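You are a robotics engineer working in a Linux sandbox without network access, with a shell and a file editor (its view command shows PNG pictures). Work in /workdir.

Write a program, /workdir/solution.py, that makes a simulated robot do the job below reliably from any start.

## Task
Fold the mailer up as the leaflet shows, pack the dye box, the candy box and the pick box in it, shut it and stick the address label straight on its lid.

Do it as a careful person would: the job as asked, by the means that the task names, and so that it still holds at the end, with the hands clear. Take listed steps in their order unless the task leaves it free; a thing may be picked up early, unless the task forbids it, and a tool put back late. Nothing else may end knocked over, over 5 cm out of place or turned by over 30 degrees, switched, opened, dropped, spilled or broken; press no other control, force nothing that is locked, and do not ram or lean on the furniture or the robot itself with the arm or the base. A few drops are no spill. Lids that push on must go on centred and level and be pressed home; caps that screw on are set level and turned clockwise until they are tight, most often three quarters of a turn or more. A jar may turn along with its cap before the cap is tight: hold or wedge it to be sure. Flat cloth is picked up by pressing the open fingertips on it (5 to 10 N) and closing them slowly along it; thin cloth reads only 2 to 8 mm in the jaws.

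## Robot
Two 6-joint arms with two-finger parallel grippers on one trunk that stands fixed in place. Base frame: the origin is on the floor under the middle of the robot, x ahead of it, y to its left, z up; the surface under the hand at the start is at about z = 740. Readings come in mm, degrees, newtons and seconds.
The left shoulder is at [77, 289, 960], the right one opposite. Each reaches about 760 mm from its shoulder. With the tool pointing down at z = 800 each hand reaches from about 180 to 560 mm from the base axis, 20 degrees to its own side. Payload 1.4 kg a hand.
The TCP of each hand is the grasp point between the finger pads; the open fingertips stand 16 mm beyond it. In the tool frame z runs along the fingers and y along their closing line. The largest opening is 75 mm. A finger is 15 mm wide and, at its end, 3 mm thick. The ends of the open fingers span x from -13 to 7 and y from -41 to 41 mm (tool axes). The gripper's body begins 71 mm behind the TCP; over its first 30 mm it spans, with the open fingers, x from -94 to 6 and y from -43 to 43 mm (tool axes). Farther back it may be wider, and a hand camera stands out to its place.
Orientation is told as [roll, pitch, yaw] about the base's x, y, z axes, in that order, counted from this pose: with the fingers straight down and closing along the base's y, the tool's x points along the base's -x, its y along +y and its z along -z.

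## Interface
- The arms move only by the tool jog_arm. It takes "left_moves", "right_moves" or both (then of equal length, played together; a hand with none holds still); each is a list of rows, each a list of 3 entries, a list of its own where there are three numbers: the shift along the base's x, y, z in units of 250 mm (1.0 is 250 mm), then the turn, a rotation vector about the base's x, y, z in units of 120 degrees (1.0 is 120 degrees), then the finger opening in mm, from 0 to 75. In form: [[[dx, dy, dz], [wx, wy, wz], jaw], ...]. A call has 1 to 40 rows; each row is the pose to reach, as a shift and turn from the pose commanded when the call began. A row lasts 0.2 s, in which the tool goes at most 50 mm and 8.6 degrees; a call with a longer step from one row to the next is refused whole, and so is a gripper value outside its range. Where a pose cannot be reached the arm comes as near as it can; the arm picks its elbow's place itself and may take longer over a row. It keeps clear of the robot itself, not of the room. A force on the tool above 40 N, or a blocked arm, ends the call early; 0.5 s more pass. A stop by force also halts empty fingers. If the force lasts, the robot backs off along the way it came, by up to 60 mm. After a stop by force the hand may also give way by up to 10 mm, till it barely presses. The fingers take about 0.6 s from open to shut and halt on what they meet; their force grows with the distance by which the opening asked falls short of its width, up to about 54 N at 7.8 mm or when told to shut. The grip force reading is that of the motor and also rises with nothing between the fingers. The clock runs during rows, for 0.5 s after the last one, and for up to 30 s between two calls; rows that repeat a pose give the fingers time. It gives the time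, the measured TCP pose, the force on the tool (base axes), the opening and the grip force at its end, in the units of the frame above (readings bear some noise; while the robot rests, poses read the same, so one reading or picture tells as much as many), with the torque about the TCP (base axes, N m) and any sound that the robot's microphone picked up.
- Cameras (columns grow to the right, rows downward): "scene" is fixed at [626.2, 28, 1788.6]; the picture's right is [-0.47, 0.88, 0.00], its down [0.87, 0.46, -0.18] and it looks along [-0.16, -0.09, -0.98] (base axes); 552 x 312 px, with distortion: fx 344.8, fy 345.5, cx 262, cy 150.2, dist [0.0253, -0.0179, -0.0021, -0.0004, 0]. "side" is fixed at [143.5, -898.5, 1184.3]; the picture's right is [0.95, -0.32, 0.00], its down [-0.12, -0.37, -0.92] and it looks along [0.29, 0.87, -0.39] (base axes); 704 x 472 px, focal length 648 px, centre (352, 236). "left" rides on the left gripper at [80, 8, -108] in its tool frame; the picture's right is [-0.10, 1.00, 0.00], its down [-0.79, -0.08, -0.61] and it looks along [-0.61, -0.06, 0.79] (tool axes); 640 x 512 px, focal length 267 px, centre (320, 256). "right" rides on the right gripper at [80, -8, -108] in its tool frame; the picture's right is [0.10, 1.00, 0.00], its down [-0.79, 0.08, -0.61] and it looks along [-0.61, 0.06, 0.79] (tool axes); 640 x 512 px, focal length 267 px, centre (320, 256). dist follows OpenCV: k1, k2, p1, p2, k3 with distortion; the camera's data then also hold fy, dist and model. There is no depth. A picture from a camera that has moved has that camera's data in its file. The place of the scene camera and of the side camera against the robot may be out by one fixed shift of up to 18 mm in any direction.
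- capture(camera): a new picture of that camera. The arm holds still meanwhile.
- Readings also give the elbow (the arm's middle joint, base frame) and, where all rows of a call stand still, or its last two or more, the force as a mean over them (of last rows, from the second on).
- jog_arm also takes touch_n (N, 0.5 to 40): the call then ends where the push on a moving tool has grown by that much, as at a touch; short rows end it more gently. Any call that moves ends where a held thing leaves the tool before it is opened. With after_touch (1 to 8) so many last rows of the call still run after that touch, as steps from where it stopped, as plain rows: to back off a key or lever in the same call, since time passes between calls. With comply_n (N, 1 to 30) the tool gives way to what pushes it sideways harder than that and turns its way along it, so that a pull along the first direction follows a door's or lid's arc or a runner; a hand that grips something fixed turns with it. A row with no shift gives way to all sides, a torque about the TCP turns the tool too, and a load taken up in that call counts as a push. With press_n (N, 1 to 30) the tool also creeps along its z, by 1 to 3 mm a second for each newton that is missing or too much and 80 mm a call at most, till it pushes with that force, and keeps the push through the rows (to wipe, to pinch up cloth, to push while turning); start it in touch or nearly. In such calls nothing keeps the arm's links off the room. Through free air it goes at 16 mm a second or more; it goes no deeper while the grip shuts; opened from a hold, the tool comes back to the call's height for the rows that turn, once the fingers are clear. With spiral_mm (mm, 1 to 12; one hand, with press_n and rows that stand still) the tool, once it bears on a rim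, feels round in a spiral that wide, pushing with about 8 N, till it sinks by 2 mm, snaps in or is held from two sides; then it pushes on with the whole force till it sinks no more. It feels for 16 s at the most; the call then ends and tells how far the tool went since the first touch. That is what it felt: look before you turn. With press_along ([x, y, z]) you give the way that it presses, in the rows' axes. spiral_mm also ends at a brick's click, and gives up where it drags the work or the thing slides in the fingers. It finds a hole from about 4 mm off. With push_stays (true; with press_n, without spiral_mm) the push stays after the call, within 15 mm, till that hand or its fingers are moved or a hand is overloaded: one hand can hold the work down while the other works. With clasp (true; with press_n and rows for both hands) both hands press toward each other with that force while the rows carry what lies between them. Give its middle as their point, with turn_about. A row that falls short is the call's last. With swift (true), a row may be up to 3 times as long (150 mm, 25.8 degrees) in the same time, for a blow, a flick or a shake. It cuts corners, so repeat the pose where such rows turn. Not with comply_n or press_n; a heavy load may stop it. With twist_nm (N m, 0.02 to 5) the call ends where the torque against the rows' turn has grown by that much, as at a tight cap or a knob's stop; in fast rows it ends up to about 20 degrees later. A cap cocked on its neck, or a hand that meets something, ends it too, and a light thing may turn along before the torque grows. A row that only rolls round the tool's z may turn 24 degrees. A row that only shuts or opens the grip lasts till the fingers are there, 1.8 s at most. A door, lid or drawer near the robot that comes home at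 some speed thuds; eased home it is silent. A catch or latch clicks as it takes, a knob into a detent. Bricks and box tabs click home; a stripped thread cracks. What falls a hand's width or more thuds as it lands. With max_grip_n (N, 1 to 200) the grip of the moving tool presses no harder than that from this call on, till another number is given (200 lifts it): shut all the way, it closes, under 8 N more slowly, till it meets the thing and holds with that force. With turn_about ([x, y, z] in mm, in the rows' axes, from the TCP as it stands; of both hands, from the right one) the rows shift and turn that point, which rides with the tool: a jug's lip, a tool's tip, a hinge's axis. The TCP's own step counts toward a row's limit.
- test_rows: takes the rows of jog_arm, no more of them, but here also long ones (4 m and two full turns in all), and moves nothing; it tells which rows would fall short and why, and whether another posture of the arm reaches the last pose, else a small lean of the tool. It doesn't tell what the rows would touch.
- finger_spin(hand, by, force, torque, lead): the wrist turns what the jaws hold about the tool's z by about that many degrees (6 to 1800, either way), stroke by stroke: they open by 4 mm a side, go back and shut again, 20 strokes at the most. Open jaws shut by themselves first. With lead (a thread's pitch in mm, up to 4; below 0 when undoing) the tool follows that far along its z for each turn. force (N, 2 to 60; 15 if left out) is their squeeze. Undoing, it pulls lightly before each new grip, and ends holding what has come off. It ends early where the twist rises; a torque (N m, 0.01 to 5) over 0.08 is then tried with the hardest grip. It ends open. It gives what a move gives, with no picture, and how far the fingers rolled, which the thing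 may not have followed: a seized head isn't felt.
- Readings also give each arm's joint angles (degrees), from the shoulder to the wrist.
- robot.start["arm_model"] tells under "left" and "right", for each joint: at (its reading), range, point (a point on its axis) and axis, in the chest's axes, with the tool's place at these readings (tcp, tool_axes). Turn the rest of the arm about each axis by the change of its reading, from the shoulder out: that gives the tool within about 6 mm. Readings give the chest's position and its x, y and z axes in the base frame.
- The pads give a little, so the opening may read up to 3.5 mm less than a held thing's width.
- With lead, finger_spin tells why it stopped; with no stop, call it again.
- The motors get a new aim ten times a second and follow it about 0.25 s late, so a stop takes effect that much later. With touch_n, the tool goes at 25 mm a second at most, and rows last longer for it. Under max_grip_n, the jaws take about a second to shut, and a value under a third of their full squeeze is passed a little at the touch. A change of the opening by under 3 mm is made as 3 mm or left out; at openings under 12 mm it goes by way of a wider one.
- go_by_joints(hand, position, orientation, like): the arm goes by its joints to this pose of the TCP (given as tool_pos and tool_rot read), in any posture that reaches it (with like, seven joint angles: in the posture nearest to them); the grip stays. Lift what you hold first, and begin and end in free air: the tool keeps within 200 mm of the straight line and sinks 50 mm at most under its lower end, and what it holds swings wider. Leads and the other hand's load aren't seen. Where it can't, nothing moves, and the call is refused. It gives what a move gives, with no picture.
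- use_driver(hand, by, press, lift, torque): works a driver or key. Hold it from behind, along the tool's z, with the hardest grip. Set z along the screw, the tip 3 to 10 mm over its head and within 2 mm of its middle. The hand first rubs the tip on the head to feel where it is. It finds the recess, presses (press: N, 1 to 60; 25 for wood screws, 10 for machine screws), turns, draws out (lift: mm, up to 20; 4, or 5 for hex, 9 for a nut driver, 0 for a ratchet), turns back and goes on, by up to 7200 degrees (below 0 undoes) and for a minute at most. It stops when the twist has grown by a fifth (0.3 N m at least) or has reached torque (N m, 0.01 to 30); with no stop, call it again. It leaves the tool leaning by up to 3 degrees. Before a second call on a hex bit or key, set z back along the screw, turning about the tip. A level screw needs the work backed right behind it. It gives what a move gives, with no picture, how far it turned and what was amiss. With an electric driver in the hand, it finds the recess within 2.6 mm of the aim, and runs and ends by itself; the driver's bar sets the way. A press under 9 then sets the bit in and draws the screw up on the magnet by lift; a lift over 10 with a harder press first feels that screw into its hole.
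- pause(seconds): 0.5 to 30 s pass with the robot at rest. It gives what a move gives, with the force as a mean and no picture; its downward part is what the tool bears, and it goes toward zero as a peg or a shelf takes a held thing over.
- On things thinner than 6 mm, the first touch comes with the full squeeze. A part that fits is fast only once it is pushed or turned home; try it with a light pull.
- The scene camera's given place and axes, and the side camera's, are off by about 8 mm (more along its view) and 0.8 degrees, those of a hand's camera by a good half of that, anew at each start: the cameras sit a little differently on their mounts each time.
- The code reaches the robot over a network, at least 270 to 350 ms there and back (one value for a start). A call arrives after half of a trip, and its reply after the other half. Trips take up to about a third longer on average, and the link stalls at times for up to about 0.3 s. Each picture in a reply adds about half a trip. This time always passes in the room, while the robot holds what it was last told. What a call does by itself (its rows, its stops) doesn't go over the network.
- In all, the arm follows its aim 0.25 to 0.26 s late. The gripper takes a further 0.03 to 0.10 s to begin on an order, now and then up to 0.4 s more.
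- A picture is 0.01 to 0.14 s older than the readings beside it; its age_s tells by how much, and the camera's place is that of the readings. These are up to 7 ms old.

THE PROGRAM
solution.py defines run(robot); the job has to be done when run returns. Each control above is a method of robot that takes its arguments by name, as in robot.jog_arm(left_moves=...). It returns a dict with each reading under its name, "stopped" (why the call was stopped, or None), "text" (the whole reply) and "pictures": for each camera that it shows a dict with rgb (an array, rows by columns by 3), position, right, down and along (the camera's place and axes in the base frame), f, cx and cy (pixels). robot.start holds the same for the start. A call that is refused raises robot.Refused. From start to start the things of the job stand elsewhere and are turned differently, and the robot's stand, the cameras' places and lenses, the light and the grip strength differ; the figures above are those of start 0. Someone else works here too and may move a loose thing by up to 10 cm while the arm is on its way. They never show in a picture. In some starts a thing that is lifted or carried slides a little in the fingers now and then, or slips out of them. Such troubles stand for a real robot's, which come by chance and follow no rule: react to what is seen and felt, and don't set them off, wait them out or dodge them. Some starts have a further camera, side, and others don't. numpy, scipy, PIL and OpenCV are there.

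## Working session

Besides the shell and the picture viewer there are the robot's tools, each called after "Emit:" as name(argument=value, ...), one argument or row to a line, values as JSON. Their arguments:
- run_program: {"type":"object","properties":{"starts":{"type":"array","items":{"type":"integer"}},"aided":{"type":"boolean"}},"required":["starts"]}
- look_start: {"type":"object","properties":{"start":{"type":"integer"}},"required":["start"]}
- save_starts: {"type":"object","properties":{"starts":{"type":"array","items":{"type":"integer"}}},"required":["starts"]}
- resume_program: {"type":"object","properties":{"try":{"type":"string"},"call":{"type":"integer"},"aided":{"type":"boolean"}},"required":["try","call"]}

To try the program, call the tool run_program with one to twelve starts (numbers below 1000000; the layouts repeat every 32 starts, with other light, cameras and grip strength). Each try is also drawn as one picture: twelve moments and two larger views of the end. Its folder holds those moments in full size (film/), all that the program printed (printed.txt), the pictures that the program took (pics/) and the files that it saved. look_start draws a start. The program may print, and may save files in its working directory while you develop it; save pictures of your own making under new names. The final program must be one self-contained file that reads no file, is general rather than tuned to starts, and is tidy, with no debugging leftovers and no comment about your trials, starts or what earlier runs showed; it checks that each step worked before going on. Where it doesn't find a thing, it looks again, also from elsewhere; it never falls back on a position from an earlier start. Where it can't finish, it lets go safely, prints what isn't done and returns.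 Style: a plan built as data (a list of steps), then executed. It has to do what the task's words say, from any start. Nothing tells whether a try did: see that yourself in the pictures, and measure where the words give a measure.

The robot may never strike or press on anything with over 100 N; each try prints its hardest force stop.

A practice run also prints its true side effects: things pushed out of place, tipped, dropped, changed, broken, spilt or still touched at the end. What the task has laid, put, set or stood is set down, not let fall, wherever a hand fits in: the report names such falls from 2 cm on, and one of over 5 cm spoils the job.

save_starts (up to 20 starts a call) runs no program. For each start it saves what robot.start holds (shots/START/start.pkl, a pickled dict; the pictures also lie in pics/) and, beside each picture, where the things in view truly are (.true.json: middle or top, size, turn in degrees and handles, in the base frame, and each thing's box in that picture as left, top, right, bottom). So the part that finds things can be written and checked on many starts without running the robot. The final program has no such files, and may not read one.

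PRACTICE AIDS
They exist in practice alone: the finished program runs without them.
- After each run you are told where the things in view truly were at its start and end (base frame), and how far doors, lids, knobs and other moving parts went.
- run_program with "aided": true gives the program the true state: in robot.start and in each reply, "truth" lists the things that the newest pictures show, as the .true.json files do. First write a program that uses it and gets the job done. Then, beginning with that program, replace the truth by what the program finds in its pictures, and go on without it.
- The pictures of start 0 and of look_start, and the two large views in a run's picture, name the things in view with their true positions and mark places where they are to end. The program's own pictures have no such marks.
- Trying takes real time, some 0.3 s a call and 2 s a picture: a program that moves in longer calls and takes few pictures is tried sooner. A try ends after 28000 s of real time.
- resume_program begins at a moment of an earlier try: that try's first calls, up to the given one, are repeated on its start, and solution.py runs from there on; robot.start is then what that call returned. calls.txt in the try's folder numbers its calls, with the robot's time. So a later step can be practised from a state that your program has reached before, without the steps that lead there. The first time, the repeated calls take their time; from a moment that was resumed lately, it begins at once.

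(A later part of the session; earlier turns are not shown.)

```bash
cd /workdir; cat src/i_fold.py
```

```text
# ---------------------------------------------------------------- folding: skills

def stroke(hand, leaf, angle, top, tilt):
    """Creases a panel upward: one finger holds the card down behind the hinge, the other turns the free edge up."""
    flat, span = angle < 6, leaf.length * polar(angle)[0]
    behind = leaf.gap if flat else min(9, 75 - span)
    wide, tilt, grip = min(75, span + behind + 7), tilt if flat else 1.5, leaf.length - 15 if flat else 0
    astride = leaf.astride(-tilt, wide, behind if flat else wide - span - 7, 9)
    hand.travel(astride.shifted(z=70))
    hand.go(astride.shifted(z=12))
    miss = np.clip(hand.miss(astride)[:2], -4, 4)

    def landed(jaw, height, grip=None, shoving=False):
        spot = leaf.astride(-tilt, jaw, behind, height, leaf.press, grip, shoving).shifted(*miss)
        return spot.centred() if flat else spot

    if not flat:
        hand.go(landed(wide, 9).pressing(0), speed=30, rest=1)
    height = 1.8 + hand.settle(landed(wide, 1.8))
    hand.go(landed(span + behind, height, grip, not flat), rest=8, max_grip_n=leaf.squeeze * (1.6 if angle > 22 else 1))
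    caught = angle > 22 or hand.opening > span - 8
    if caught:
        hand.go(*[leaf.astride(turned, hand.opening, behind, height, leaf.press, grip, turned > 0 or not flat)
                  for turned in np.r_[np.linspace(-tilt, 5, 8), 12:top:7, top]], spin=25, rest=1)
    if not caught or flat or not 1 < hand.opening < 0.6 * leaf.length:
        turned, jaw = top if caught else -tilt, hand.opening
        eased = leaf.astride(turned, jaw, behind, height + 1, 0, grip)
        hand.go(eased, eased, leaf.astride(turned, min(75, jaw + 12), behind, height + 2), rest=2, max_grip_n=leaf.squeeze)
        hand.go(leaf.astride(0.6 * turned, 75, behind, 35), leaf.astride(0, 75, behind, 90), max_grip_n=200)
        return
    hand.go(leaf.astride(0, 3, HALF, height + 1, 8, 0), rest=4, max_grip_n=200)
    hand.go(*[leaf.astride(turned, 3, HALF, height + 1 + turned / 30, 0.6 * leaf.press, 0) for turned in np.linspace(0, 25, 9)],
            spin=20, rest=3)
    hand.go(*[leaf.astride(turned, 3, HALF, height + 2, 2, 0) for turned in np.linspace(25, -10, 5)])
    hand.go(leaf.astride(-10, 24, 10, height + 5), rest=3)
    hand.go(leaf.astride(-5, 24, -5, height + 90))


def look_at_leaf(job, hand, leaf):
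    """Measures a panel's crease from above and in front, however the mailer is turned."""
    target = job.mailer.to_base(hand.mirror @ vec(*leaf.hinge, 0))
    spot = OVER_FRONT.shifted(-50, 64) if leaf.crease == "front wall" else ABOVE.shifted(-100, -92)
    job.look(hand, spot, {leaf.crease: (-2, 100)}, Frame(*target[:2]))
    return job.angle(leaf.crease)


def raise_leaf(job, hand, leaf, goal, top=44):
    """Strokes a panel up till it stays at an angle."""
    for tilt in (2.2, 3.4, 1.2, 4.6, 2.8, 0.4, 5.4, 1.8, 4.0, 2.4):
        if look_at_leaf(job, hand, leaf) >= goal:
            return
        try:
            stroke(hand, leaf, job.angle(leaf.crease), top, tilt)
        except Trouble as trouble:
            print(f"While stroking the {leaf.crease}: {trouble}")
            hand.grip(75, max_grip_n=200)
            hand.go(leaf.astride(0, 75, 0, 10), leaf.astride(0, 75, 0, 90), speed=80)
    raise Trouble(f"the {leaf.crease} does not come up")


def take_leaf(job, hand, leaf, radius, angle):
    """Pinches a panel that stands up, with the fingers at an angle near its own."""
    around = leaf.pinched(angle, radius, 40 if angle > 55 else 30)
    hand.travel(around.backed(55), rest=1)
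    hand.go(around, speed=80, rest=1)
    try:
        hand.pinch(leaf.pinched(angle, radius))
    except Trouble:
        hand.leave(30)
        raise


def best_handle(job, way):
    """The hand and the back ear by which the blank gets farthest along a way, and how far that is."""
    def progress(choice):
        hand, leaf = choice
        angle = job.angle(leaf.crease)
        hold = leaf.pinched(max(angle, 50), 30)
        start = hand.leeway([hold, hold.backed(55)] + (leaf.strokes() if angle < 42 else []))
        leeways = np.array([start] + [hand.leeway([hold], place) for place in way])
        count = int(np.argmax(np.append(leeways, -1) < 4)) - 1
        return count * (1 if angle < 42 else 2) + min(leeways[:count + 1].min(initial=60), 15) / 20, count

    choices = [(hand, back_ear(hand, sign, flip, lean)) for hand in job.rig.hands
               for sign in (1, -1) for lean in (25, -25, 12, -12, 0, 32, -32) for flip in (0, 180)]
    best = max(choices, key=progress)
    return *best, progress(best)[1]


def bring_blank(job, spots, slack=6):
    """Slides the blank, by a back ear, to a place for the work at these spots."""
    demand = mailer_demand(job, spots)
    goal = best_station(job, demand, job.mailer)
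    for _ in range(8):
        if demand.cost(job.mailer) < demand.cost(goal) + slack or job.mailer.distance(goal) + 3 * abs(wrap(goal.yaw - job.mailer.yaw)) < 16:
            return
        way = route(job, goal)
        hand, leaf, count = best_handle(job, way)
        if count < 1:
            raise Trouble("no ear of the blank is within reach")
        rest(hand.other)
        if look_at_leaf(job, hand, leaf) < 42:
            raise_leaf(job, hand, leaf, 45)
            continue
        angle = job.angle(leaf.crease) + 3
        take_leaf(job, hand, leaf, 30, angle)
        carry(job, hand, leaf.pinched(angle, 30), way[:count])
        hand.leave(22, 60)
        look_at_leaf(job, hand, leaf)
        slack = max(slack, 25)
    raise Trouble("the blank does not come to its place")


@contextmanager
def held_down(hand, spot):
    """The hand presses the card on the table meanwhile."""
    hand.travel(spot.pressing(0).shifted(z=90))
    hand.go(spot.pressing(0).shifted(z=14), rest=1)
    hand.settle(spot)
    yield
    hand.go(spot.pressing(0).shifted(z=90))
    rest(hand)


def lay_out(job):
    """Clears the boxes out of the way and brings the blank to where both hands can work on it."""
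    work = side_work(job) + tipping_work(job.rig.right) + front_stroke_work(job.rig.right)
    park_boxes(job, plan_places(job, work))
    bring_blank(job, work)


def fold_back_ear(job, hand):
    leaf = back_ear(hand)
    if hand.leeway(leaf.strokes()) < 8:
        leaf = back_ear(hand, lean=31)
    rest(hand.other)
    raise_leaf(job, hand, leaf, 44)
    if job.angle(leaf.crease) > 82:
        return
    with held_down(hand.other, ON_BASE):
        for _ in range(3):
            if look_at_leaf(job, hand, leaf) > 82:
                break
            hand.travel(ear_push(35, 62).shifted(z=70))
            hand.go(ear_push(35, 62))
            hand.go(*[ear_push(angle, force=max(0, angle - 70) / 13) for angle in np.linspace(50, 158, 9)], speed=50, rest=8)
            hand.go(*[ear_push(angle) for angle in (130, 100, 75)], ear_push(65, 70), ear_push(70, 120), speed=90)
    if look_at_leaf(job, hand, leaf) < 78:
        raise Trouble(f"the {leaf.crease} does not stay up")


def crease_inner_wall(job, hand):
    """Lifts the inner wall's edge a little, so that a finger gets under it later."""
    rest(hand.other)
    raise_leaf(job, hand, inner_wall(hand), 14)


def take_back_ear(hand, hold):
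    """Pinches a standing back ear at a spot."""
    around = hold.opened(30)
    hand.travel(around.backed(80))
    hand.go(around.backed(40))
    hand.go(around, speed=80, rest=1)
    hand.pinch(hold)


def crease_front_wall(job):
    """One hand presses the front wall on the table while the other tips the rest of the blank up by a back ear."""
    hand = min(job.rig.hands, key=lambda each: mailer_demand(job, tipping_work(each)).cost(job.mailer))
    crease = f"{hand.name} back ear"
    rest(hand.other)
    job.look(hand, ABOVE.shifted(20), {crease: (65, 105)})
    ear = job.angle(crease)
    take_back_ear(hand, tipped_up(0, ear))
    with held_down(hand.other, ON_FLAT_FRONT):
        hand.go(*[tipped_up(angle, ear) for angle in np.linspace(0, TIPPED_UP, 14)], speed=60, spin=25, rest=12)
        hand.go(*[tipped_up(angle, ear) for angle in np.linspace(TIPPED_UP, 30, 7)], speed=80)
    hand.go(*[tipped_up(angle, ear) for angle in np.linspace(30, 0, 7)], speed=80, rest=1)
    hand.leave()
    if look_at_leaf(job, hand, front_wall()) < 10:
        raise Trouble("the front wall stays flat")


def fold_front_wall(job):
    """Strokes the front wall up, then bends it well beyond upright so that it stays standing."""
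    def cost(hand):
        demand = mailer_demand(job, front_wall_work(hand))
        return demand.cost(best_station(job, demand, job.mailer)) + mailer_demand(job, front_stroke_work(hand)).cost(job.mailer)

    hand = min(job.rig.hands[::-1], key=cost)
    rest(hand.other)
    if job.angle("front wall") < 48:
        if min(each.leeway([spot]) for each, spot in front_stroke_work(hand)) < 0:
            bring_blank(job, front_stroke_work(hand))
            rest(hand.other)
        look_at_leaf(job, hand, front_wall())
        rest(hand)
        with held_down(hand.other, ON_SIDE):
            raise_leaf(job, hand, front_wall(), 48, top=40)
    leaf = front_wall(20, 35)
    for _ in range(3):
        angle = look_at_leaf(job, hand, leaf)
        if angle > 80:
            return
        angle = max(angle, min(angle + 9, 80))
        take_leaf(job, hand, leaf, 34, angle)
        carry(job, hand, leaf.pinched(angle, 34), way_to_station(job, front_wall_work(hand)))
        hand.swing([leaf.pinched(turned, 34) for turned in np.linspace(angle, 148, 9)], 14, rest=6, push_stays=True)
        job.rig.call("pause", seconds=30)
        hand.swing([leaf.pinched(turned, 34) for turned in np.linspace(148, 85, 6)], 8)
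        job.mailer.angles[leaf.crease] = 85
        hand.nudge((0, 0, 12), speed=50, rest=1)
        hand.anchor()
        carry(job, hand, leaf.pinched(85, 34), way_to_station(job, ear_work(job)))
        hand.leave()
    raise Trouble("the front wall does not stay up")


def fold_front_ear(job, hand):
    crease = f"{hand.name} front ear"
    spans = {"front wall": (70, 100), crease: (-35, 110)}
    rest(hand)
    with held_down(hand.other, ON_SIDE):
        for _ in range(4):
            job.look(hand, OVER_FRONT, spans)
            angle = job.angle(crease)
            if angle > 80:
                return
            start = max(angle, 14)
            around = front_ear_hold(angle, 56, start)
            hand.go(around.shifted(z=80), around, rest=1)
            hand.go(front_ear_hold(start, 10), speed=20)
            hand.pinch(front_ear_hold(start))
            hand.go(*[front_ear_hold(turned) for turned in np.linspace(start, 158, 12)], rest=10)
            hand.go(*[front_ear_hold(turned) for turned in np.linspace(158, 87, 6)])
            hand.grip(24)
            hand.go(front_ear_hold(87, 24).shifted(z=80))
            job.mailer.angles[crease] = 87
    raise Trouble(f"the {crease} does not stay folded")


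def raise_back_wall(job, hand, goal):
    """Takes the back wall over from the other hand and swings it up to an angle by an ear. The hand then keeps it up."""
    crease, lean = f"{hand.name} back ear", 37 - goal
    if job.keeper is not hand:
        if not job.keeper:
            rest(hand.other)
        job.look(hand, BEFORE, {"back wall": (job.angle("back wall") - 20, job.angle("back wall") + 10)})
        first, ear = job.angle("back wall"), np.clip(job.angle(crease), 84, 92)
        take_back_ear(hand, back_ear_hold(first, lean, ear))
        keeper, job.keeper = job.keeper, hand
        if keeper:
            keeper.leave(distance=70)
            rest(keeper)
        hand.swing([back_ear_hold(wall, lean, np.interp(wall - first, (0, 20), (ear, 90))) for wall in np.linspace(first, goal, 7)],
                   8 if goal < 40 else 12, rest=5, push_stays=True)
        job.mailer.angles.update({"back wall": goal, crease: 90})


def set_back_wall_upright(job):
    """Sees that the back wall stands just short of upright, so that the side walls pass it, and swings it there if not."""
    hand, hinge = job.keeper, vec(0, 59, HALF)
    for _ in range(4):
        job.look(hand.other, BEFORE, {"back wall": (50, 100)})
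        if 80 < job.angle("back wall") < 88:
            return
        hold, turns = hand.spot(), map(rx, np.linspace(0, 85 - job.angle("back wall"), 5))
        hand.swing([replace(hold, tip=hinge + turn @ (hold.tip - hinge), turn=turn @ hold.turn) for turn in turns], 12, rest=5, push_stays=True)
    if job.angle("back wall") < 76:
        raise Trouble("the back wall does not come up")


def roll(job, hand):
    """Rolls a side wall over the two ears, pushing near its top so that both creases there break."""
    def cost(shift):
        return mailer_demand(job, done_by(hand, [spot.shifted(v=shift) for spot in ROLL_START])).cost(job.mailer) + abs(shift) / 2

    shift = min((0, -10, -20, 15, 30), key=cost)
    above, beside, low, under = (spot.shifted(v=shift) for spot in ROLL_START)
    hand.travel(above)
    hand.go(beside)
    hand.go(low, speed=60, rest=2)
    hand.go(under, *ROLL_UP, speed=60, rest=1)
    job.mailer.angles.update({f"{hand.name} {part}": angle for part, angle in zip(WALL_PARTS, (50, 35, 70))})
    hand.go(*ROLL_IN, speed=35, rest=1)


def press_home(hand):
    """The fingers squeeze a rolled wall's tabs to their slots and ease off; then the palm presses the wall down."""
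    heard = hand.go(on_rolled(30, 34), on_rolled(20), speed=25, rest=1)
    for ease in (7, 11, 5, 15, 7):
        heard += hand.go(replace(on_rolled(9), grip=0), speed=25, rest=4, max_grip_n=200)
        if hand.opening < 6:
            raise Trouble("the wall has not come along")
        if hand.opening < 10:
            heard += hand.grip(0, 3, max_grip_n=ease)
            height = 29
            while heard.count("click") < 2 and hand.force < 27 and height > 12:
                heard += hand.go(replace(on_rolled(9, height, 10), grip=0), speed=15, rest=2)
                height -= min(3, (33 - hand.force) / 6)
        if heard.count("click") > (ease == 7):
            hand.grip(20, max_grip_n=200)
            hand.go(on_rolled(20), on_rolled(20, 95), speed=80)
            return
        heard += hand.go(on_rolled(hand.opening + 5), speed=30, rest=1, max_grip_n=200)
    raise Trouble("its tabs do not click")


def roll_wall(job, hand, hold):
    """Rolls a side wall, again if need be, while the other hand keeps its hold on the mailer."""
    for attempt in range(4):
        hold()
        job.look(hand, BEFORE.shifted(70), {f"{hand.name} {part}": (0, 95) for part in WALL_PARTS if attempt})
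        try:
            roll(job, hand)
            press_home(hand)
            job.mailer.angles.update(rolled(hand))
            return
        except Trouble as trouble:
            print(f"While rolling the {hand.name} wall: {trouble}")
        hand.leave(40, 85)
    raise Trouble(f"the {hand.name} wall does not click home")


def take_wall(hand, spot, back):
    """Takes hold of a standing wall from above."""
    hand.travel(spot.opened(34).backed(back))
    hand.go(spot.opened(34).backed(42), rest=1)
    hand.go(spot.opened(34), speed=80, rest=1)
    hand.pinch(spot)
    hand.go(spot.pressing(8), rest=1)


def release_wall(hand):
    hand.grip(30)
    hand.nudge(-60 * hand.aim[1][:, 2], speed=100)
    rest(hand)


def fold_right_wall(job):
    left, right = job.rig.hands
    roll_wall(job, right, lambda: left.grip(0, rest=6, press_n=12, press_along=DOWN, push_stays=True))
    job.keeper = None


def fold_left_wall(job):
    left, right = job.rig.hands
    job.look(right, BEFORE)
    take_wall(right, ON_WALL, 85)
    if left.opening < 10:
        left.grip(20)
        left.anchor()
        left.go(left.spot().shifted(z=70), left.spot().shifted(90, -20, 90), speed=80)
    rest(left)
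    carry(job, right, ON_WALL, way_to_station(job, roll_work(left)))
    roll_wall(job, left, lambda: right.go(ON_WALL.pressing(8), rest=1))
    rest(left)
    carry(job, right, ON_WALL, straight_way(job.mailer, job.folded))
    release_wall(right)


def bring_mailer(job):
    """Slides the folded mailer back to its place for packing and shutting, if it has strayed. Tells whether it had."""
    mailer, goal = job.mailer, job.folded
    if mailer.distance(goal) < 30 and mailer.x > goal.x - 14 and abs(wrap(mailer.yaw - goal.yaw)) < 9:
        return False
    hand = max(job.rig.hands, key=lambda each: min(each.leeway([ON_WALL], place) for place in (mailer, goal)))
    rest(hand.other)
    take_wall(hand, ON_WALL, 85)
    carry(job, hand, ON_WALL, straight_way(mailer, goal))
    release_wall(hand)
    return True
```

```bash
cd /workdir; cat src/j_pack.py
```

```text
# ---------------------------------------------------------------- the boxes

PACKING_LEAN = 27      # this keeps the hand clear of the front wall and the wrist clear of the lid


def box_grip(name, lean, flip=0, offset=0):
    """The open fingers round a box, in the box's frame."""
    return Spot(rz(flip) @ (offset, 0, 3.5), rz(flip) @ ry(lean) @ rz(90), BOXES[name][1] + 20).raised()


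def packing_grip(name, flip=0):
    return box_grip(name, PACKING_LEAN, flip, 4)


def box_demand(job, hand, name, grip, avoid, mailer=None):
    outline, card = dense([rectangle(*BOXES[name])], 30), (mailer or job.mailer).surface()
    standing = card[card[:, 2] > TABLE + 30]
    return Demand(job, done_by(hand, [grip, grip.shifted(z=70)]), outline, outline * 1.3, avoid, standing if len(standing) else None)


def others(job, name):
    return [box_outline(other, place) for other, place in job.boxes.items() if other != name]


def nearest_hand(job, place):
    return job.rig.left if place.y > 0 else job.rig.right


def look_for_box(job, hand, name):
    """Finds a box anew from close by, or else from farther up, or else anywhere on the table."""
    last = job.boxes[name]
    for distance, radius in ((230, 130), (340, 260)):
        view = job.picture_of(hand, last, 0, distance)
        view.hide(job.mailer.polygons() if job.angle("back wall") > 45 else [], 2)
        place = find_box([view], name, Chart.around(last, radius, 2.5))
        if place:
            job.boxes[name] = place
            if place.distance(last) < 60:
                return
            return look_for_box(job, hand, name)
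    rest(hand)
    job.boxes[name] = find_box(look_about(job, 300) + look_about(job, 550), name, table_chart(job)) or last
    raise Trouble(f"the {name} is not where it was")


def box_way(hand, grip, here, goal):
    """Places from here to a goal, turning the way round that the wrist allows, and the joints' least leeway on it."""
    short = wrap(goal.yaw - here.yaw)
    ways = [[Frame(*values) for values in np.linspace((here.x, here.y, here.yaw), (goal.x, goal.y, here.yaw + turn), 10)]
            for turn in (short, short - math.copysign(360, short))]
    return max(((way, min(2, *(hand.leeway([grip], place) for place in way))) for way in ways), key=lambda choice: choice[1])


def holds_box(hand, name):
    return abs(hand.opening - BOXES[name][1] + 1) < 5


def take_box(job, hand, name, grip):
    """Grips a box, unless it has gone from its place meanwhile. Returns the hold, in the box's frame, or None."""
    hand.slip = place = job.boxes[name]
    with hand.working_in(place):
        hand.travel(grip.shifted(z=80), rest=1)
        view = job.rig.shoot(hand)
        if view.cover([box_outline(name, place) + (0, 0, BOX_HEIGHT)], (box_colour(view, name) - 0.12) * view.open) < 0:
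            return None
        miss = hand.miss(grip.shifted(z=22), 120)
        hand.go(grip.shifted(*miss), speed=40, rest=1)
        hand.go(replace(grip, grip=0).shifted(*miss), rest=6, max_grip_n=24)
        if holds_box(hand, name):
            return replace(grip, tip=hand.spot().tip, grip=0)
        hand.grip(grip.jaw, max_grip_n=200)
        hand.go(grip.shifted(z=80), speed=100)


def set_box_down(job, hand, name, hold, floor=0):
    """Lowers a box to its place in the hand's frame and lets go. Tells whether the fingers still had it there."""
    if holds_box(hand, name):
        miss = hand.miss(hold.shifted(z=floor + 10))
        hand.go(hold.shifted(*miss).shifted(z=floor).pressing(2), speed=20, rest=1)
    came = holds_box(hand, name)
    job.boxes[name] = Frame(*hand.true_pose()[0][:2], hand.frame.yaw) if came else hand.slip
    hand.grip(BOXES[name][1] + 12, max_grip_n=200)
    hand.go(hold.opened(hand.jaw).shifted(z=floor / 2 + 40).backed(65), speed=100)
    return came


def held_box(hand, name, hold, slid=0, swung=0):
    """The corners of a box in the fingers, if it has slid along their pads and swung between them by so much."""
    (length, width), spot = BOXES[name], hand.spot()
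    block = corners((-length / 2, length / 2), (-width / 2, width / 2), (0, BOX_HEIGHT)) - hold.tip + (slid, 0, -5)
    return hand.frame.to_base((((block @ ry(swung).T + (0, 0, 5)) @ hold.turn @ spot.turn.T) + spot.tip) @ hand.mirror)


def sits_well(view, hand, name, hold):
    """Whether a box is still in the fingers as it was taken, and by how much it has swung between them."""
    worth = np.where(box_colour(view, name), view.open, -view.open * bare(view))

    def score(values):
        points = held_box(hand, name, hold, *values)
        return view.cover([points[cv2.convexHull(view.project(points).astype(np.float32), returnPoints=False).ravel()]], worth)

    (_, swung), top = climb(score, max(corners(range(-32, 33, 8), range(-75, 76, 15)), key=score), (4, 8))
    return max(map(score, corners(range(-6, 7, 3), (-8, 0, 8)))) > 0.8 * top, swung


def move_box(job, hand, name, grip, goal):
    """Picks a box up and sets it down elsewhere on the table. Tells whether it came along."""
    way, hold = box_way(hand, grip, job.boxes[name], goal)[0], take_box(job, hand, name, grip)
    if not hold:
        return False
    hand.follow([hand.command(hold.shifted(z=28), place) for place in way], speed=120)
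    with hand.working_in(goal):
        return set_box_down(job, hand, name, hold)


def taking_demands(job, hand, name):
    """Grips by which a box may be picked up, each with what it asks."""
    near = job.table.clear_of(others(job, name))
    return [(grip, box_demand(job, hand, name, grip, near)) for lean in range(-40, 41, 10) for flip in (0, 180)
            for grip in [box_grip(name, lean, flip)]]


def drag_box(job, hand, name, from_behind):
    """Draws a box that the hand cannot take to a handier place, with the fingertips pressed on its top or set behind it."""
    here, outline = job.boxes[name], dense([rectangle(*BOXES[name])], 30)
    demands = [demand for _, demand in taking_demands(job, hand, name)]
    near, card = job.table.clear_of(others(job, name)), job.table.clear_of(job.mailer.polygons())

    def cost(goal):
        swept = np.vstack([place.to_base(outline) for place in straight_way(here, goal)])
        tight = np.maximum(0, (12 - near(swept).min(), 12 - job.table.room(swept).min(), -job.table.inset(swept).min(), -card(swept).min() / 2))
        return min(demand.cost(goal) for demand in demands) + 10 * tight.sum() + goal.distance(here) / 5

    goal = min((Frame(here.x + x, here.y + y, here.yaw) for x, y in corners(range(-135, 136, 30), range(-135, 136, 30))), key=cost)
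    frame = facing(hand, here)
    way = frame.to_local(goal.origin) @ hand.mirror / goal.distance(here)
    rim = goal.distance(here) / np.abs(2 * here.to_local(goal.origin)[:2] / BOXES[name]).max()
    shift, behind = way * (goal.distance(here) + 14 * from_behind), vec(0, 0, 7) - way * (rim + 14)

    def effort(spot):
        work = done_by(hand, [spot, spot.shifted(*shift), spot.shifted(z=40)])
        return Demand(job, work, outline, outline, near).cost(frame) + 6 * (3 - np.trace(spot.turn)) - 30 * (spot.tip[2] < BOX_HEIGHT)

    spot = min((Spot(tip, rx(lean) @ rz(yaw), 20 * (yaw == 0)).raised() for tip in [(0, 0, BOX_HEIGHT + 1), behind][:1 + from_behind]
                for yaw in (0, 45, -45, 90, -90) for lean in range(-30, 41 + abs(yaw) // 6, 5)), key=effort)
    with hand.working_in(frame):
        hand.travel(spot.shifted(z=70))
        hand.go(spot.shifted(z=14), rest=1)
        if spot.tip[2] > BOX_HEIGHT:
            spot = spot.pressing(7).shifted(z=hand.settle(spot.pressing(7)))
        hand.go(spot, spot.shifted(*shift), speed=40, rest=1)
        hand.go(spot.pressing(0).shifted(*shift).shifted(z=70), speed=80)
    job.boxes[name] = goal


def packing_demands(job, hand, name):
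    """What each of the two grips asks by which a box can go straight into the mailer."""
    near = job.table.clear_of(others(job, name))
    mailer = job.mailer if job.angle("back wall") > 45 else job.folded
    return {flip: box_demand(job, hand, name, packing_grip(name, flip), near, mailer) for flip in (0, 180)}


def best_parking(job, hand, name, area):
    """A grip on a box and a place for it outside an area, from where it can be packed; None if it cannot be taken."""
    here, near, outside = job.boxes[name], job.table.clear_of(others(job, name)), job.table.clear_of(area)
    takes = sorted(((demand.cost(here) + 20 * (1 - grip.turn[2, 2]), grip, demand) for grip, demand in taking_demands(job, hand, name)
                    if demand.allows(here)), key=lambda take: take[0])
    if not takes:
        return None
    packing, outline, options = packing_demands(job, hand, name), dense([rectangle(*BOXES[name])], 30), []
    for x, y in corners(np.arange(job.table.front + 35, 700, 15), hand.side * np.arange(60, 520, 15)):
        rooms = job.table.room(np.linspace((here.x, here.y), (x, y), 12))
        crossing = rooms.min()
        for place in [Frame(x, y, yaw) for yaw in range(0, 180, 30) if crossing > min(25, rooms[0] - 3) and outside(vec((x, y))) > 15]:
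            points = place.to_base(outline)
            spare = min(outside(points).min() + 10, near(points).min() - 8, job.table.room(points).min(), job.table.inset(points).min())
            if spare > 5:
                cost = min(demand.cost(place) for demand in packing.values()) + max(0, math.hypot(x - 60, abs(y) - 300) - 520) ** 2 / 150
                options.append((cost + max(0, 30 - spare) ** 2 / 8 + max(0, 60 - crossing) ** 2 / 20 + place.distance(here) / 40, place))
    if not options:
        raise Trouble(f"there is no room for the {name}")
    choices = [(cost + taking + demand.cost(turned), grip, turned) for cost, place in sorted(options, key=lambda option: option[0])[:80]
               for taking, grip, demand in takes[:8] for turned in (place, Frame(place.x, place.y, place.yaw + 180))]
    return min(sorted(choices, key=lambda choice: choice[0])[:100],
               key=lambda choice: choice[0] - 10 * box_way(hand, choice[1], here, choice[2])[1])[1:]


def park_box(job, name, area):
    """Sees to it that a box lies outside an area and ready to be packed. Returns the hand for it and whether it was moved."""
    hand, outside, parked = nearest_hand(job, job.boxes[name]), job.table.clear_of(area), False
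    rest(hand.other)
    for attempt in range(8):
        look_for_box(job, hand, name)
        place = job.boxes[name]
        ready = max(demand.margins(place).min() for demand in packing_demands(job, hand, name).values()) > 1.5
        if parked or ready and outside(dense([box_outline(name, place)])).min() > 0:
            return hand, parked
        choice = best_parking(job, hand, name, area)
        if choice:
            parked = move_box(job, hand, name, *choice)
        else:
            drag_box(job, hand, name, attempt % 2)
    raise Trouble(f"the {name} cannot be set aside")


def plan_places(job, spots):
    """Chooses the place for packing. Returns polygons that cover the mailer and the low hands at all places on the way there."""
    free, rig = job.table.clear_of([]), job.rig
    stages = [(spots, {}), (front_wall_work(rig.right), {}), (ear_work(job), {"front wall": 90}),
              (roll_work(rig.left), rolled(rig.right)), (closing_work(job), rolled(rig.left))]
    area, mailer = [], job.mailer
    for work, angles in stages:
        demand = mailer_demand(job, work, mailer.changed(**angles), free)
        place = best_station(job, demand, mailer)
        for each in [mailer] + (route(job, place) if work is spots else straight_way(mailer, place)):
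            mailer = mailer.changed((each.x, each.y, each.yaw), **angles)
            area += mailer.polygons()
        area += [place.to_base(rectangle(24, 24) + point) for point in demand.low]
    job.folded = mailer
    return area


def park_boxes(job, area):
    def distance(name):
        place = job.boxes[name]
        return math.hypot(place.x - 60, abs(place.y) - 300)

    for name in sorted(job.boxes, key=distance):
        park_box(job, name, area)
    for hand in job.rig.hands:
        rest(hand)


def put_in_mailer(job, hand, name):
    """Sets a box down in the mailer, on those already there, or back if it slips. Tells whether it came to the mailer."""
    demands, here = packing_demands(job, hand, name), job.boxes[name]
    flip = min(demands, key=lambda each: demands[each].cost(here))
    hold = take_box(job, hand, name, packing_grip(name, flip))
    if not hold:
        return False
    with hand.working_in(here):
        hand.go(hold.shifted(z=100), speed=80)
    for _ in range(2):
        expected = job.mailer.place()
        with hand.working_in(Frame(*expected.to_base((0, -2, 0))[:2], expected.yaw + 90 * hand.side - flip)):
            if holds_box(hand, name):
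                hand.travel(hold.shifted(z=55).backed(65), 150, rest=1)
            if not holds_box(hand, name):
                job.boxes[name] = hand.slip
                return False
            view = job.rig.shoot(hand)
            fast, swung = sits_well(view, hand, name, hold)
            view.hide([held_box(hand, name, hold)], 8)
            if not fast:
                break
            if not job.recognise([view], {}, 0.45) or job.mailer.distance(expected) < 12:
                hand.go(hold.shifted(z=85), speed=80)
                return set_box_down(job, hand, name, hold, 2 * HALF + BOX_HEIGHT * len(job.packed))
    with hand.working_in(here):
        hand.travel(hold.shifted(z=100), 150)
        hand.go(hold.shifted(u=np.clip(swung, -30, 30), z=50), speed=80)
        set_box_down(job, hand, name, hold)
    return False


def look_into_mailer(job, hand, name):
    """How many square mm of a box's colour show within the mailer, and how many stick out over its front wall."""
    view, chart = job.picture(hand, INTO), Chart.around(job.mailer, 180, 2.0)
    colour = ndimage.binary_opening(chart.lay(view, box_colour(view, name) * view.open, LID_HINGE[2]) > 0.5, np.ones((2, 2)))
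    return [4 * int((colour & (chart.draw([job.mailer.to_base(area)]) > 0)).sum())
            for area in (rectangle(190, 116), rectangle(150, 36, shift=-81))]


def push_box_in(hand):
    """Pushes a box that has come to lie on the front wall back, so that it slides into the mailer."""
    spots = [Spot((0, v, z), rx(PACKING_LEAN), 16) for v, z in ((-120, 120), (-120, 77), (-46, 77), (-38, 62), (-46, 120))]
    hand.travel(spots[0])
    hand.go(*spots[1:], speed=40)


def pack_box(job, name):
    hand, near, placed = nearest_hand(job, job.boxes[name]), job.mailer.distance(job.boxes[name]) < 200, False
    for _ in range(8):
        rest(hand.other)
        job.look(hand, BEFORE)
        inside, over = look_into_mailer(job, hand, name) if near else (0, 0)
        if over > 150:
            push_box_in(hand)
        elif placed or inside > 400:
            job.packed.append(name)
            del job.boxes[name]
            return
        elif not bring_mailer(job):
            rest(hand)
            hand, parked = park_box(job, name, [job.mailer.to_base(rectangle(300, 170))])
            if parked:
                job.look(hand, BEFORE)
            near, placed = True, put_in_mailer(job, hand, name)
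    raise Trouble(f"the {name} does not get into the mailer")


def packing_work(job):
    return [(hand, Spot((0, -8, height), rx(PACKING_LEAN), 60)) for hand in job.rig.hands for height in (20, 100)]
```

```bash
cd /workdir; cat dev.py; cat exp2.py; cat off.py; cat build.py; cat ed.py
```

```text
"""development wrapper: logging and truth (not part of the final program)"""
import sys,pickle,time,traceback,os,glob,re
sys.path.insert(0,'/workdir')
import numpy as np
import job
from job import *
np.set_printoptions(precision=1,suppress=True,linewidth=200)
T={};NOW={};PICS=[];MOVES=[];LOOKS=[];N=[0];J=[None];CFG=dict(override=False,last=99,verbose=False,attempts=2)
RUN=os.path.basename(os.getcwd());START=int(RUN.split('start')[-1].split('_')[0]) if 'start' in RUN else -1
def short(n): return ''.join(w[0] for w in n.split()).upper()
_call=Rig.call
def call(self,control,**a):
    N[0]+=1
    r=_call(self,control,**a)
    read={k:v for k,v in self.last.items() if k not in('pictures','truth','text')}
    if control=='capture':
        NOW.clear()
        for t in r.get('truth') or []: T[t['name']]=NOW[t['name']]=t
        PICS.append(dict(cam=a['camera'],pic={k:v for k,v in r['pictures'][a['camera']].items() if k!='rgb'},read=read,n=N[0],truth=r.get('truth'),
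                         png=cv2.imencode('.png',r['pictures'][a['camera']]['rgb'])[1],mailer=copy.deepcopy(J[0].mailer) if J[0] else None))
    else: MOVES.append(dict(n=N[0],control=control,kw={k:v for k,v in a.items() if not k.endswith('moves')},read=read,aim={h.name:h.aim for h in self.hands},
                            where=[f.name+':%d'%f.lineno for f in traceback.extract_stack()[-8:-1] if f.filename.endswith('job.py')]))
    if r.get('heard') and 'click' not in r['heard']: print('   heard',N[0],r['heard'][:60])
    return r
Rig.call=call
def true_angles(src=None): return {k[7:]:t['now'] for k,t in (src or NOW).items() if k.startswith('mailer ') and 'now' in t}
_locate=job.locate
def locate(views,mailer,spans,*a,**k):
    t0=time.process_time();seen,share=_locate(views,mailer,spans,*a,**k);tr=true_angles()
    LOOKS.append(dict(pic=len(PICS)-1,prior=copy.deepcopy(mailer),spans=spans,args=(a,k),seen=copy.deepcopy(seen),share=share,cpu=time.process_time()-t0))
    bad=[n for n in spans if n in tr and abs(tr[n]-seen.angles[n])>5]
    if bad or share<.55 or CFG['verbose']: print('   look',len(PICS)-1,'n',N[0],'share %.2f'%share,' '.join('%s %.0f/%.0f'%(short(n),seen.angles[n],tr.get(n,np.nan)) for n in spans))
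    if CFG['override']:
        for n in bad: seen.angles[n]=tr[n]
    return seen,share
job.locate=locate
def traced(name,show):
    f=getattr(job,name)
    def g(*a,**k):
        r=f(*a,**k);t=show(r,*a)
        if t: print('  ',name,'p%d'%(len(PICS)-1),t)
        return r
    setattr(job,name,g)
def rel(p,m): return p and (m.to_local(p.origin)[:2].round(1).tolist(),round(float(p.yaw-m.yaw),1))
def true_label():
    l,m=T.get('address label'),T.get('mailer');return l and m and (rel(Frame(*l['centre'][:2],l['yaw']),Frame(*m['centre'][:2],m['yaw'])),l['centre'][2])
traced('sits_well',lambda r,*a:'' if r[0] else (a[2],float(r[1])));traced('drag_box',lambda r,j,h,n,b:(n,b,'%.0f,%.0f'%(j.boxes[n].x,j.boxes[n].y)));traced('bring_mailer',lambda r,j:r) if 0 else None
traced('find_label_over',lambda r,v,m,h:(rel(r,m),'true',true_label()))
_let_go=job.let_go
def let_go(j):
    print('   n',N[0],[f.name+':%d'%f.lineno for f in traceback.extract_tb(sys.exc_info()[2])][1:4])
    try: j.rig.call('capture',camera='scene')
    except Trouble: pass
    _let_go(j)
job.let_go=let_go
def save(**k):
    j=J[0];pickle.dump(dict(pics=PICS,moves=MOVES,looks=LOOKS,cal={h.name:h.calibration.values for h in j.rig.hands},wood={h.name:h.wood for h in j.rig.hands},**k),open('log.pkl','wb'))
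def keep(j,i):
    robot,last=j.rig.robot,j.rig.last;j.rig.robot=None;j.rig.last={k:v for k,v in last.items() if k not in('pictures','truth')}
    os.makedirs('/workdir/states',exist_ok=True)
    pickle.dump((j,i,N[0],T),open('/workdir/states/%s_%02d_%d_%.1f.pkl'%(RUN,i,N[0],last['time']),'wb'));j.rig.robot,j.rig.last=robot,last
def restore(robot):
    t=robot.start['time'];c=[]
    for f in glob.glob('/workdir/states/*_start%d_*.pkl'%START):
        c.append((abs(float(f[:-4].split('_')[-1])-t),f))
    f=min(c)[1];j,i,N[0],tt=pickle.load(open(f,'rb'));T.update(tt);j.rig.robot,j.rig.last=robot,robot.start
    print('resumed',os.path.basename(f),'dt %.1f'%min(c)[0]);return j,i
def state(j):
    m=j.mailer;t=T.get('mailer');s='M %.0f,%.0f,%.0f'%(m.x,m.y,m.yaw)
    if t: s+=' d%.0f,%.0f,%.0f'%(m.x-t['centre'][0],m.y-t['centre'][1],wrap(m.yaw-t['yaw']))
    return s
def main(robot,**cfg):
    CFG.update(cfg);first=0
    if robot.start['time']>1: j,first=restore(robot)
    else: j=Job(robot)
    J[0]=j;old=true_angles(T) if T else {};t0=time.time()
    try:
        for i,step in list(enumerate(PLAN))[first:CFG['last']+1]:
            if i>first: keep(j,i)
            if not perform(j,*step,attempts=CFG['attempts']): raise RuntimeError('step')
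            new=true_angles(T) if T else {}
            line='%d %s n%d t%.0f %s %s'%(i,step[1].__name__,N[0],j.rig.last['time'],state(j),' '.join('%s=%.0f'%(short(k),v) for k,v in new.items() if abs(v-old.get(k,0))>3));old=new
            open('steps.txt','a').write(line+'\n');print('%d:n%d'%(i,N[0]),end=' ' if i<25 else '\n')
        keep(j,i+1)
    except Exception as e:
        print('FAILED',i,'n',N[0],repr(e)[:250],[f.name+':%d'%f.lineno for f in traceback.extract_tb(e.__traceback__)][2:])
    for c in ('scene','side'):
        try: j.rig.call('capture',camera=c)
        except Trouble: pass
    print('end',state(j),' '.join('%s=%.0f'%(short(k),v) for k,v in true_angles(T).items() if abs(v)>3),'real %.0f'%(time.time()-t0));save()
def tell(j,tag,hand=None,cams=('side','scene'),only=None):
    a={}
    for c in cams:
        try: j.rig.call('capture',camera=c);a.update(true_angles())
        except Trouble: pass
    s=''
    if hand:
        sp=hand.spot();s='tip %s jaw %.1f g%.0f F %s'%(sp.tip.round(1),hand.opening,j.rig.last[hand.name+'_gripper_force'],vec(*j.rig.last[hand.name+'_contact_force']).round())
    t=T['mailer'];print(tag,'p%d'%(len(PICS)-1),s,'M',t['centre'],t['yaw'],' '.join('%s=%.0f'%(short(k),v) for k,v in sorted(a.items()) if abs(v)>3 and (only is None or any(o in k for o in only))))
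import dev,job,traceback
from dev import *
Z=2.5
def on(above,jaw=0,back=0,roll=0):
    s=Spot((34,-12-back,Z+above),rx(56)@rz(90),jaw).backed(FREE_END-OVERLAP)
    return replace(s,turn=s.turn@rz(roll))
def lab(j,tag,fr):
    for c in ('scene','side'):
        try: j.rig.call('capture',camera=c)
        except Trouble: continue
        t=NOW.get('address label')
        if t: break
    r=j.rig.right;s=''
    if t: s='%s y%.0f t%.0f z%s'%(fr.to_local(t['centre']).round(),wrap(t['yaw']-fr.yaw),t['tilt'],[round(z-740) for z in t['foot_top_z']])
    print(' ',tag,s,'F',(fr.axes.T@vec(*j.rig.last['right_contact_force'])).round())
def test(j):
    left,right=j.rig.hands;V=START%3
    P=PANELS['base'] if 'base' in PANELS else None
    fr=Frame(*j.mailer.to_base((0,50,0))[:2]);left.frame=right.frame=fr
    print('variant',V,'frame %.0f %.0f'%(fr.x,fr.y),'leeway',right.leeway([on(1)]))
    right.travel(on(150),120);right.go(on(55),speed=60,rest=3);lab(j,'over',fr)
    right.go(on(8),speed=20,rest=2);right.go(on(1).pressing(2),speed=20,rest=4);lab(j,'down',fr)
    if V==0: spot=Spot((34,18,Z),ry(25))
    else: spot=Spot((-27,8,Z),ry(8)@rz(90))
    if V==2:
        first=[Spot((u,v,Z+1),ry(8)@rz(90)) for u,v in((20,30),(-25,34))]
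        left.travel(first[0].shifted(z=90))
        for s in first:
            left.go(s.shifted(z=30),speed=80);left.go(s.shifted(z=4),s.pressing(9),speed=40,rest=3);left.go(s.shifted(z=30),speed=80)
    with held_down(left,spot.pressing(10)):
        lab(j,'held',fr)
        right.go(on(3,10),rest=4)
        for k in (1,2,3,4):
            right.go(on(3+2.5*k,10,6.3*k),speed=20,rest=1);lab(j,'back%d'%k,fr)
        right.go(on(60,10,40));lab(j,'up',fr)
    rest(right);lab(j,'end',fr)
def run(robot):
    PLAN[1:]=[('take',take_label,()),('test',test,())]
    dev.main(robot,override=False,attempts=1)
"""offline helpers (development only)"""
import sys,pickle,glob,time
sys.path.insert(0,'/workdir')
import numpy as np,cv2,job,truths
from job import *
from montage import montage
np.set_printoptions(precision=1,suppress=True,linewidth=200)
class Fake:
    class Refused(Exception): pass
    def __init__(s,read): s.start=read
    def capture(s,camera): return {**s.p['read'],'pictures':{camera:{'rgb':rgb(s.p),**s.p['pic']}}}
def rgb(p): return cv2.imdecode(p['png'],1) if 'png' in p else p['pic']['rgb']
def load(run): return pickle.load(open(glob.glob('/workdir/runs/%s/log.pkl'%run)[0],'rb'))
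def rig_of(L=None,m=None,cal=True):
    read=L['pics'][0]['read'] if L else pickle.load(open('/workdir/shots/28/start.pkl','rb'))
    rig=Rig(Fake(read),m or Mailer())
    if L and 'cal' in L and cal:
        for h in rig.hands: h.calibration=Calibration(h.side,L['cal'][h.name]);h.wood=L.get('wood',{}).get(h.name)
    return rig
def view_of(rig,p):
    rig.robot.p=p;return rig.shoot(getattr(rig,p['cam'],None))
def true_blank(s):
    t=truths.truth(s%32)['mailer'];return Mailer(*t['centre'][:2],t['yaw'])
def drawn(view,polys,col=(0,255,255),im=None,s=1):
    if im is None:
        im=view.rgb[...,::-1].copy();im[view.open==0]//=2;im=cv2.resize(im,None,fx=s,fy=s,interpolation=cv2.INTER_CUBIC)
    for p in polys:
        o=view.outline(p)
        if len(o): cv2.polylines(im,[(((o+.5)*s-.5)*8).astype(np.int32)],True,col,1,cv2.LINE_AA,3)
    return im
def survey108(s):
    L=load('108_start%d'%s);L['cal'],b=pickle.load(open('/workdir/v/cal108.pkl','rb'))[s];b=Mailer(*b);rig=rig_of(L,b)
    return rig,b,[view_of(rig,p) for p in L['pics'] if p['cam']!='scene']
def state(run,i):
    j,i,n,T=pickle.load(open(glob.glob('/workdir/states/%s_%02d_*.pkl'%(run,i))[0],'rb'));j.rig.robot=Fake(j.rig.last);return j
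def angles(p): return {t['name'][7:]:t['now'] for t in p['truth'] or [] if t['name'].startswith('mailer ') and 'now' in t}
def moves(run,a,b,hand=None):
    """print the calls a..b: fingertip in the mailer's frame, push, opening"""
    L=load(run);rig=rig_of(L);ms=L['moves']
    for k,m in enumerate(ms):
        if a<=m['n']<=b:
            looks=[l for l in L['looks'] if L['pics'][l['pic']]['n']<m['n']]
            fr=looks[-1]['seen'] if looks else HOME;rig.last=m['read'];nxt=ms[min(k+1,len(ms)-1)];s=''
            for h in rig.hands:
                moved=k==0 or np.abs(vec(*m['read'][h.name+'_tool_pos'])-ms[k-1]['read'][h.name+'_tool_pos']).max()>.5 or abs(m['read'][h.name+'_opening']-ms[k-1]['read'][h.name+'_opening'])>.5
                if (hand is None and moved) or h.name==hand:
                    h.frame=fr;h.aim=nxt['aim'][h.name];sp=h.spot()
                    s+=' %s tip %s jaw %.1f push %s F %s'%(h.name[0],sp.tip.round(1),h.opening,h.push().round(),vec(*m['read'][h.name+'_contact_force']).round())
            print(m['n'],'%.0f'%m['read']['time'],[w for w in m['where'] if w.split(':')[0] not in('go','follow','send','call')][-1],s,m['read'].get('heard') or '',str(m['read']['stopped'] or '')[:40])
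def show_looks(run,pics,out='v/a.png',cols=2,scale=.8):
    L=load(run);rig=rig_of(L);ims=[]
    for i in pics:
        p=L['pics'][i];v=view_of(rig,p);ls=[l for l in L['looks'] if l['pic']==i]
        ims.append(drawn(v,(ls[0]['seen'] if ls else p['mailer']).polygons()) if p['cam'] in('left','right') else v.rgb[...,::-1].copy())
    montage(ims,cols,out,scale,['%d n%d %s'%(i,L['pics'][i]['n'],L['pics'][i]['cam']) for i in pics])
def looks(run):
    L=load(run)
    print(' | '.join('%d n%d %.2f '%(l['pic'],L['pics'][l['pic']]['n'],l['share'])+' '.join('%s %.0f/%.0f'%(''.join(w[0] for w in n.split()),l['seen'].angles[n],angles(L['pics'][l['pic']]).get(n,np.nan)) for n in l['spans']) for l in L['looks']))
import glob
open('/workdir/job.py','w').write(''.join(open(f).read() for f in sorted(glob.glob('/workdir/src/*.py'))))
def sub(f,a,b):
    f='/workdir/src/'+f;s=open(f).read();assert s.count(a)==1,(f,s.count(a),a);open(f,'w').write(s.replace(a,b,1))
def between(f,a,b,new):
    f='/workdir/src/'+f;s=open(f).read();i=s.index(a);k=s.index(b,i+1) if b else len(s);open(f,'w').write(s[:i]+new+s[k:])
```

```bash
cd /workdir; for s in 119 121 97 122; do echo "=== $s"; grep -v "^\s*$" runs/138_start$s/printed.txt | cut -c1-200 | tail -45; done
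```

```text
=== 119
0:n45    drag_box p24 ('candy box', 0, '555,146')
1:n142 2:n161 3:n175 4:n238 5:n253 6:n275 7:n319 8:n337 9:n354 10:n361 11:n372 12:n383 13:n385 14:n400 15:n431    drag_box p69 ('dye box', 0, '670,67')
   drag_box p70 ('dye box', 1, '665,85')
16:n483 17:n505 18:n528 Could not fold the right wing: a pose is out of reach
   n 538 ['fold_wing:2290', 'travel:403', 'command:365']
Could not fold the right wing: a pose is out of reach
   n 558 ['fold_wing:2290', 'travel:403', 'command:365']
FAILED 19 n 569 RuntimeError('step') []
end M 416,-111,-95 d5,1,-0 RWT=81 ROW=90 RIW=98 RBE=90 RFE=90 LFE=90 LOW=90 LWT=83 FW=90 LIW=97 LBE=90 BW=90 real 1867
=== 121
0:n47 1:n67 2:n151 3:n165 4:n227 5:n253 Could not crease the front wall: the left hand was stopped: stopped in row 26 (right hand): the force on the tool passed its limit at 45 N (the readings are fro
   n 266 ['crease_front_wall:1704', 'go:382', 'follow:431']
Could not crease the front wall: the left hand was stopped: stopped in row 29 (right hand): the force on the tool passed its limit at 42 N (the readings are from after the stop); the commanded pose is
   n 290 ['crease_front_wall:1704', 'go:382', 'follow:431']
FAILED 6 n 301 RuntimeError('step') []
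end M 383,-55,-90 d11,-8,-1 LIW=17 FW=61 RIW=18 RBE=86 LBE=88 BW=-8 real 978
=== 97
0:n47    look 28 n 81 share 0.89 RBE -5/0
   look 29 n 83 share 0.88 RBE -5/0
1:n150 2:n168 3:n181 4:n243 5:n257    look 52 n 259 share 0.86 LBE 93/87
6:n278 7:n326    look 60 n 341 share 0.80 FW 87/86 RFE 93/88
8:n343 9:n361 10:n368 11:n379 12:n390 13:n392 14:n408 15:n442 16:n464    drag_box p77 ('candy box', 0, '265,254')
17:n495 Could not pack the pick box: the pick box cannot be set aside
   n 549 ['pack_box:2197', 'park_box:2105']
Could not pack the pick box: the pick box cannot be set aside
   n 594 ['pack_box:2197', 'park_box:2105']
FAILED 18 n 604 RuntimeError('step') []
end M 402,-32,-90 d-9,-0,0 RIW=99 RWT=80 LBE=90 RBE=90 ROW=90 BW=89 RFE=90 FW=89 LOW=90 LWT=82 LFE=90 LIW=97 real 2029
=== 122
0:n47 Could not lay the blank out: the right hand was stopped: stopped in row 1 (right hand): the force on the tool passed its limit at 48 N (the readings are from after the stop); the commanded pose 
   n 55 ['lay_out:1656', 'park_boxes:2131', 'park_box:2102']
1:n170 2:n244 3:n257 4:n275 5:n289 6:n310 7:n354 8:n372 9:n389 10:n396 11:n407 12:n418 13:n420 14:n434 15:n467 16:n489 17:n511 18:n534 19:n556 20:n578 21:n607    look 104 n 612 share 0.79 L -2/nan TF 
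22:n631 23:n641 24:n660    find_label_over p111 (([-3.0, 4.5], 7.5), 'true', (([0.0, 0.0], 5.0), 811.0))
25:n693
end M 422,-96,-102 d-5,0,-0 RWT=80 RIW=99 ROW=90 RBE=90 RLW=89 LOW=90 LFE=90 FW=89 LWT=83 LBE=90 BW=91 LIW=96 RFE=90 LLW=89 L=91 TF=88 real 2548
```

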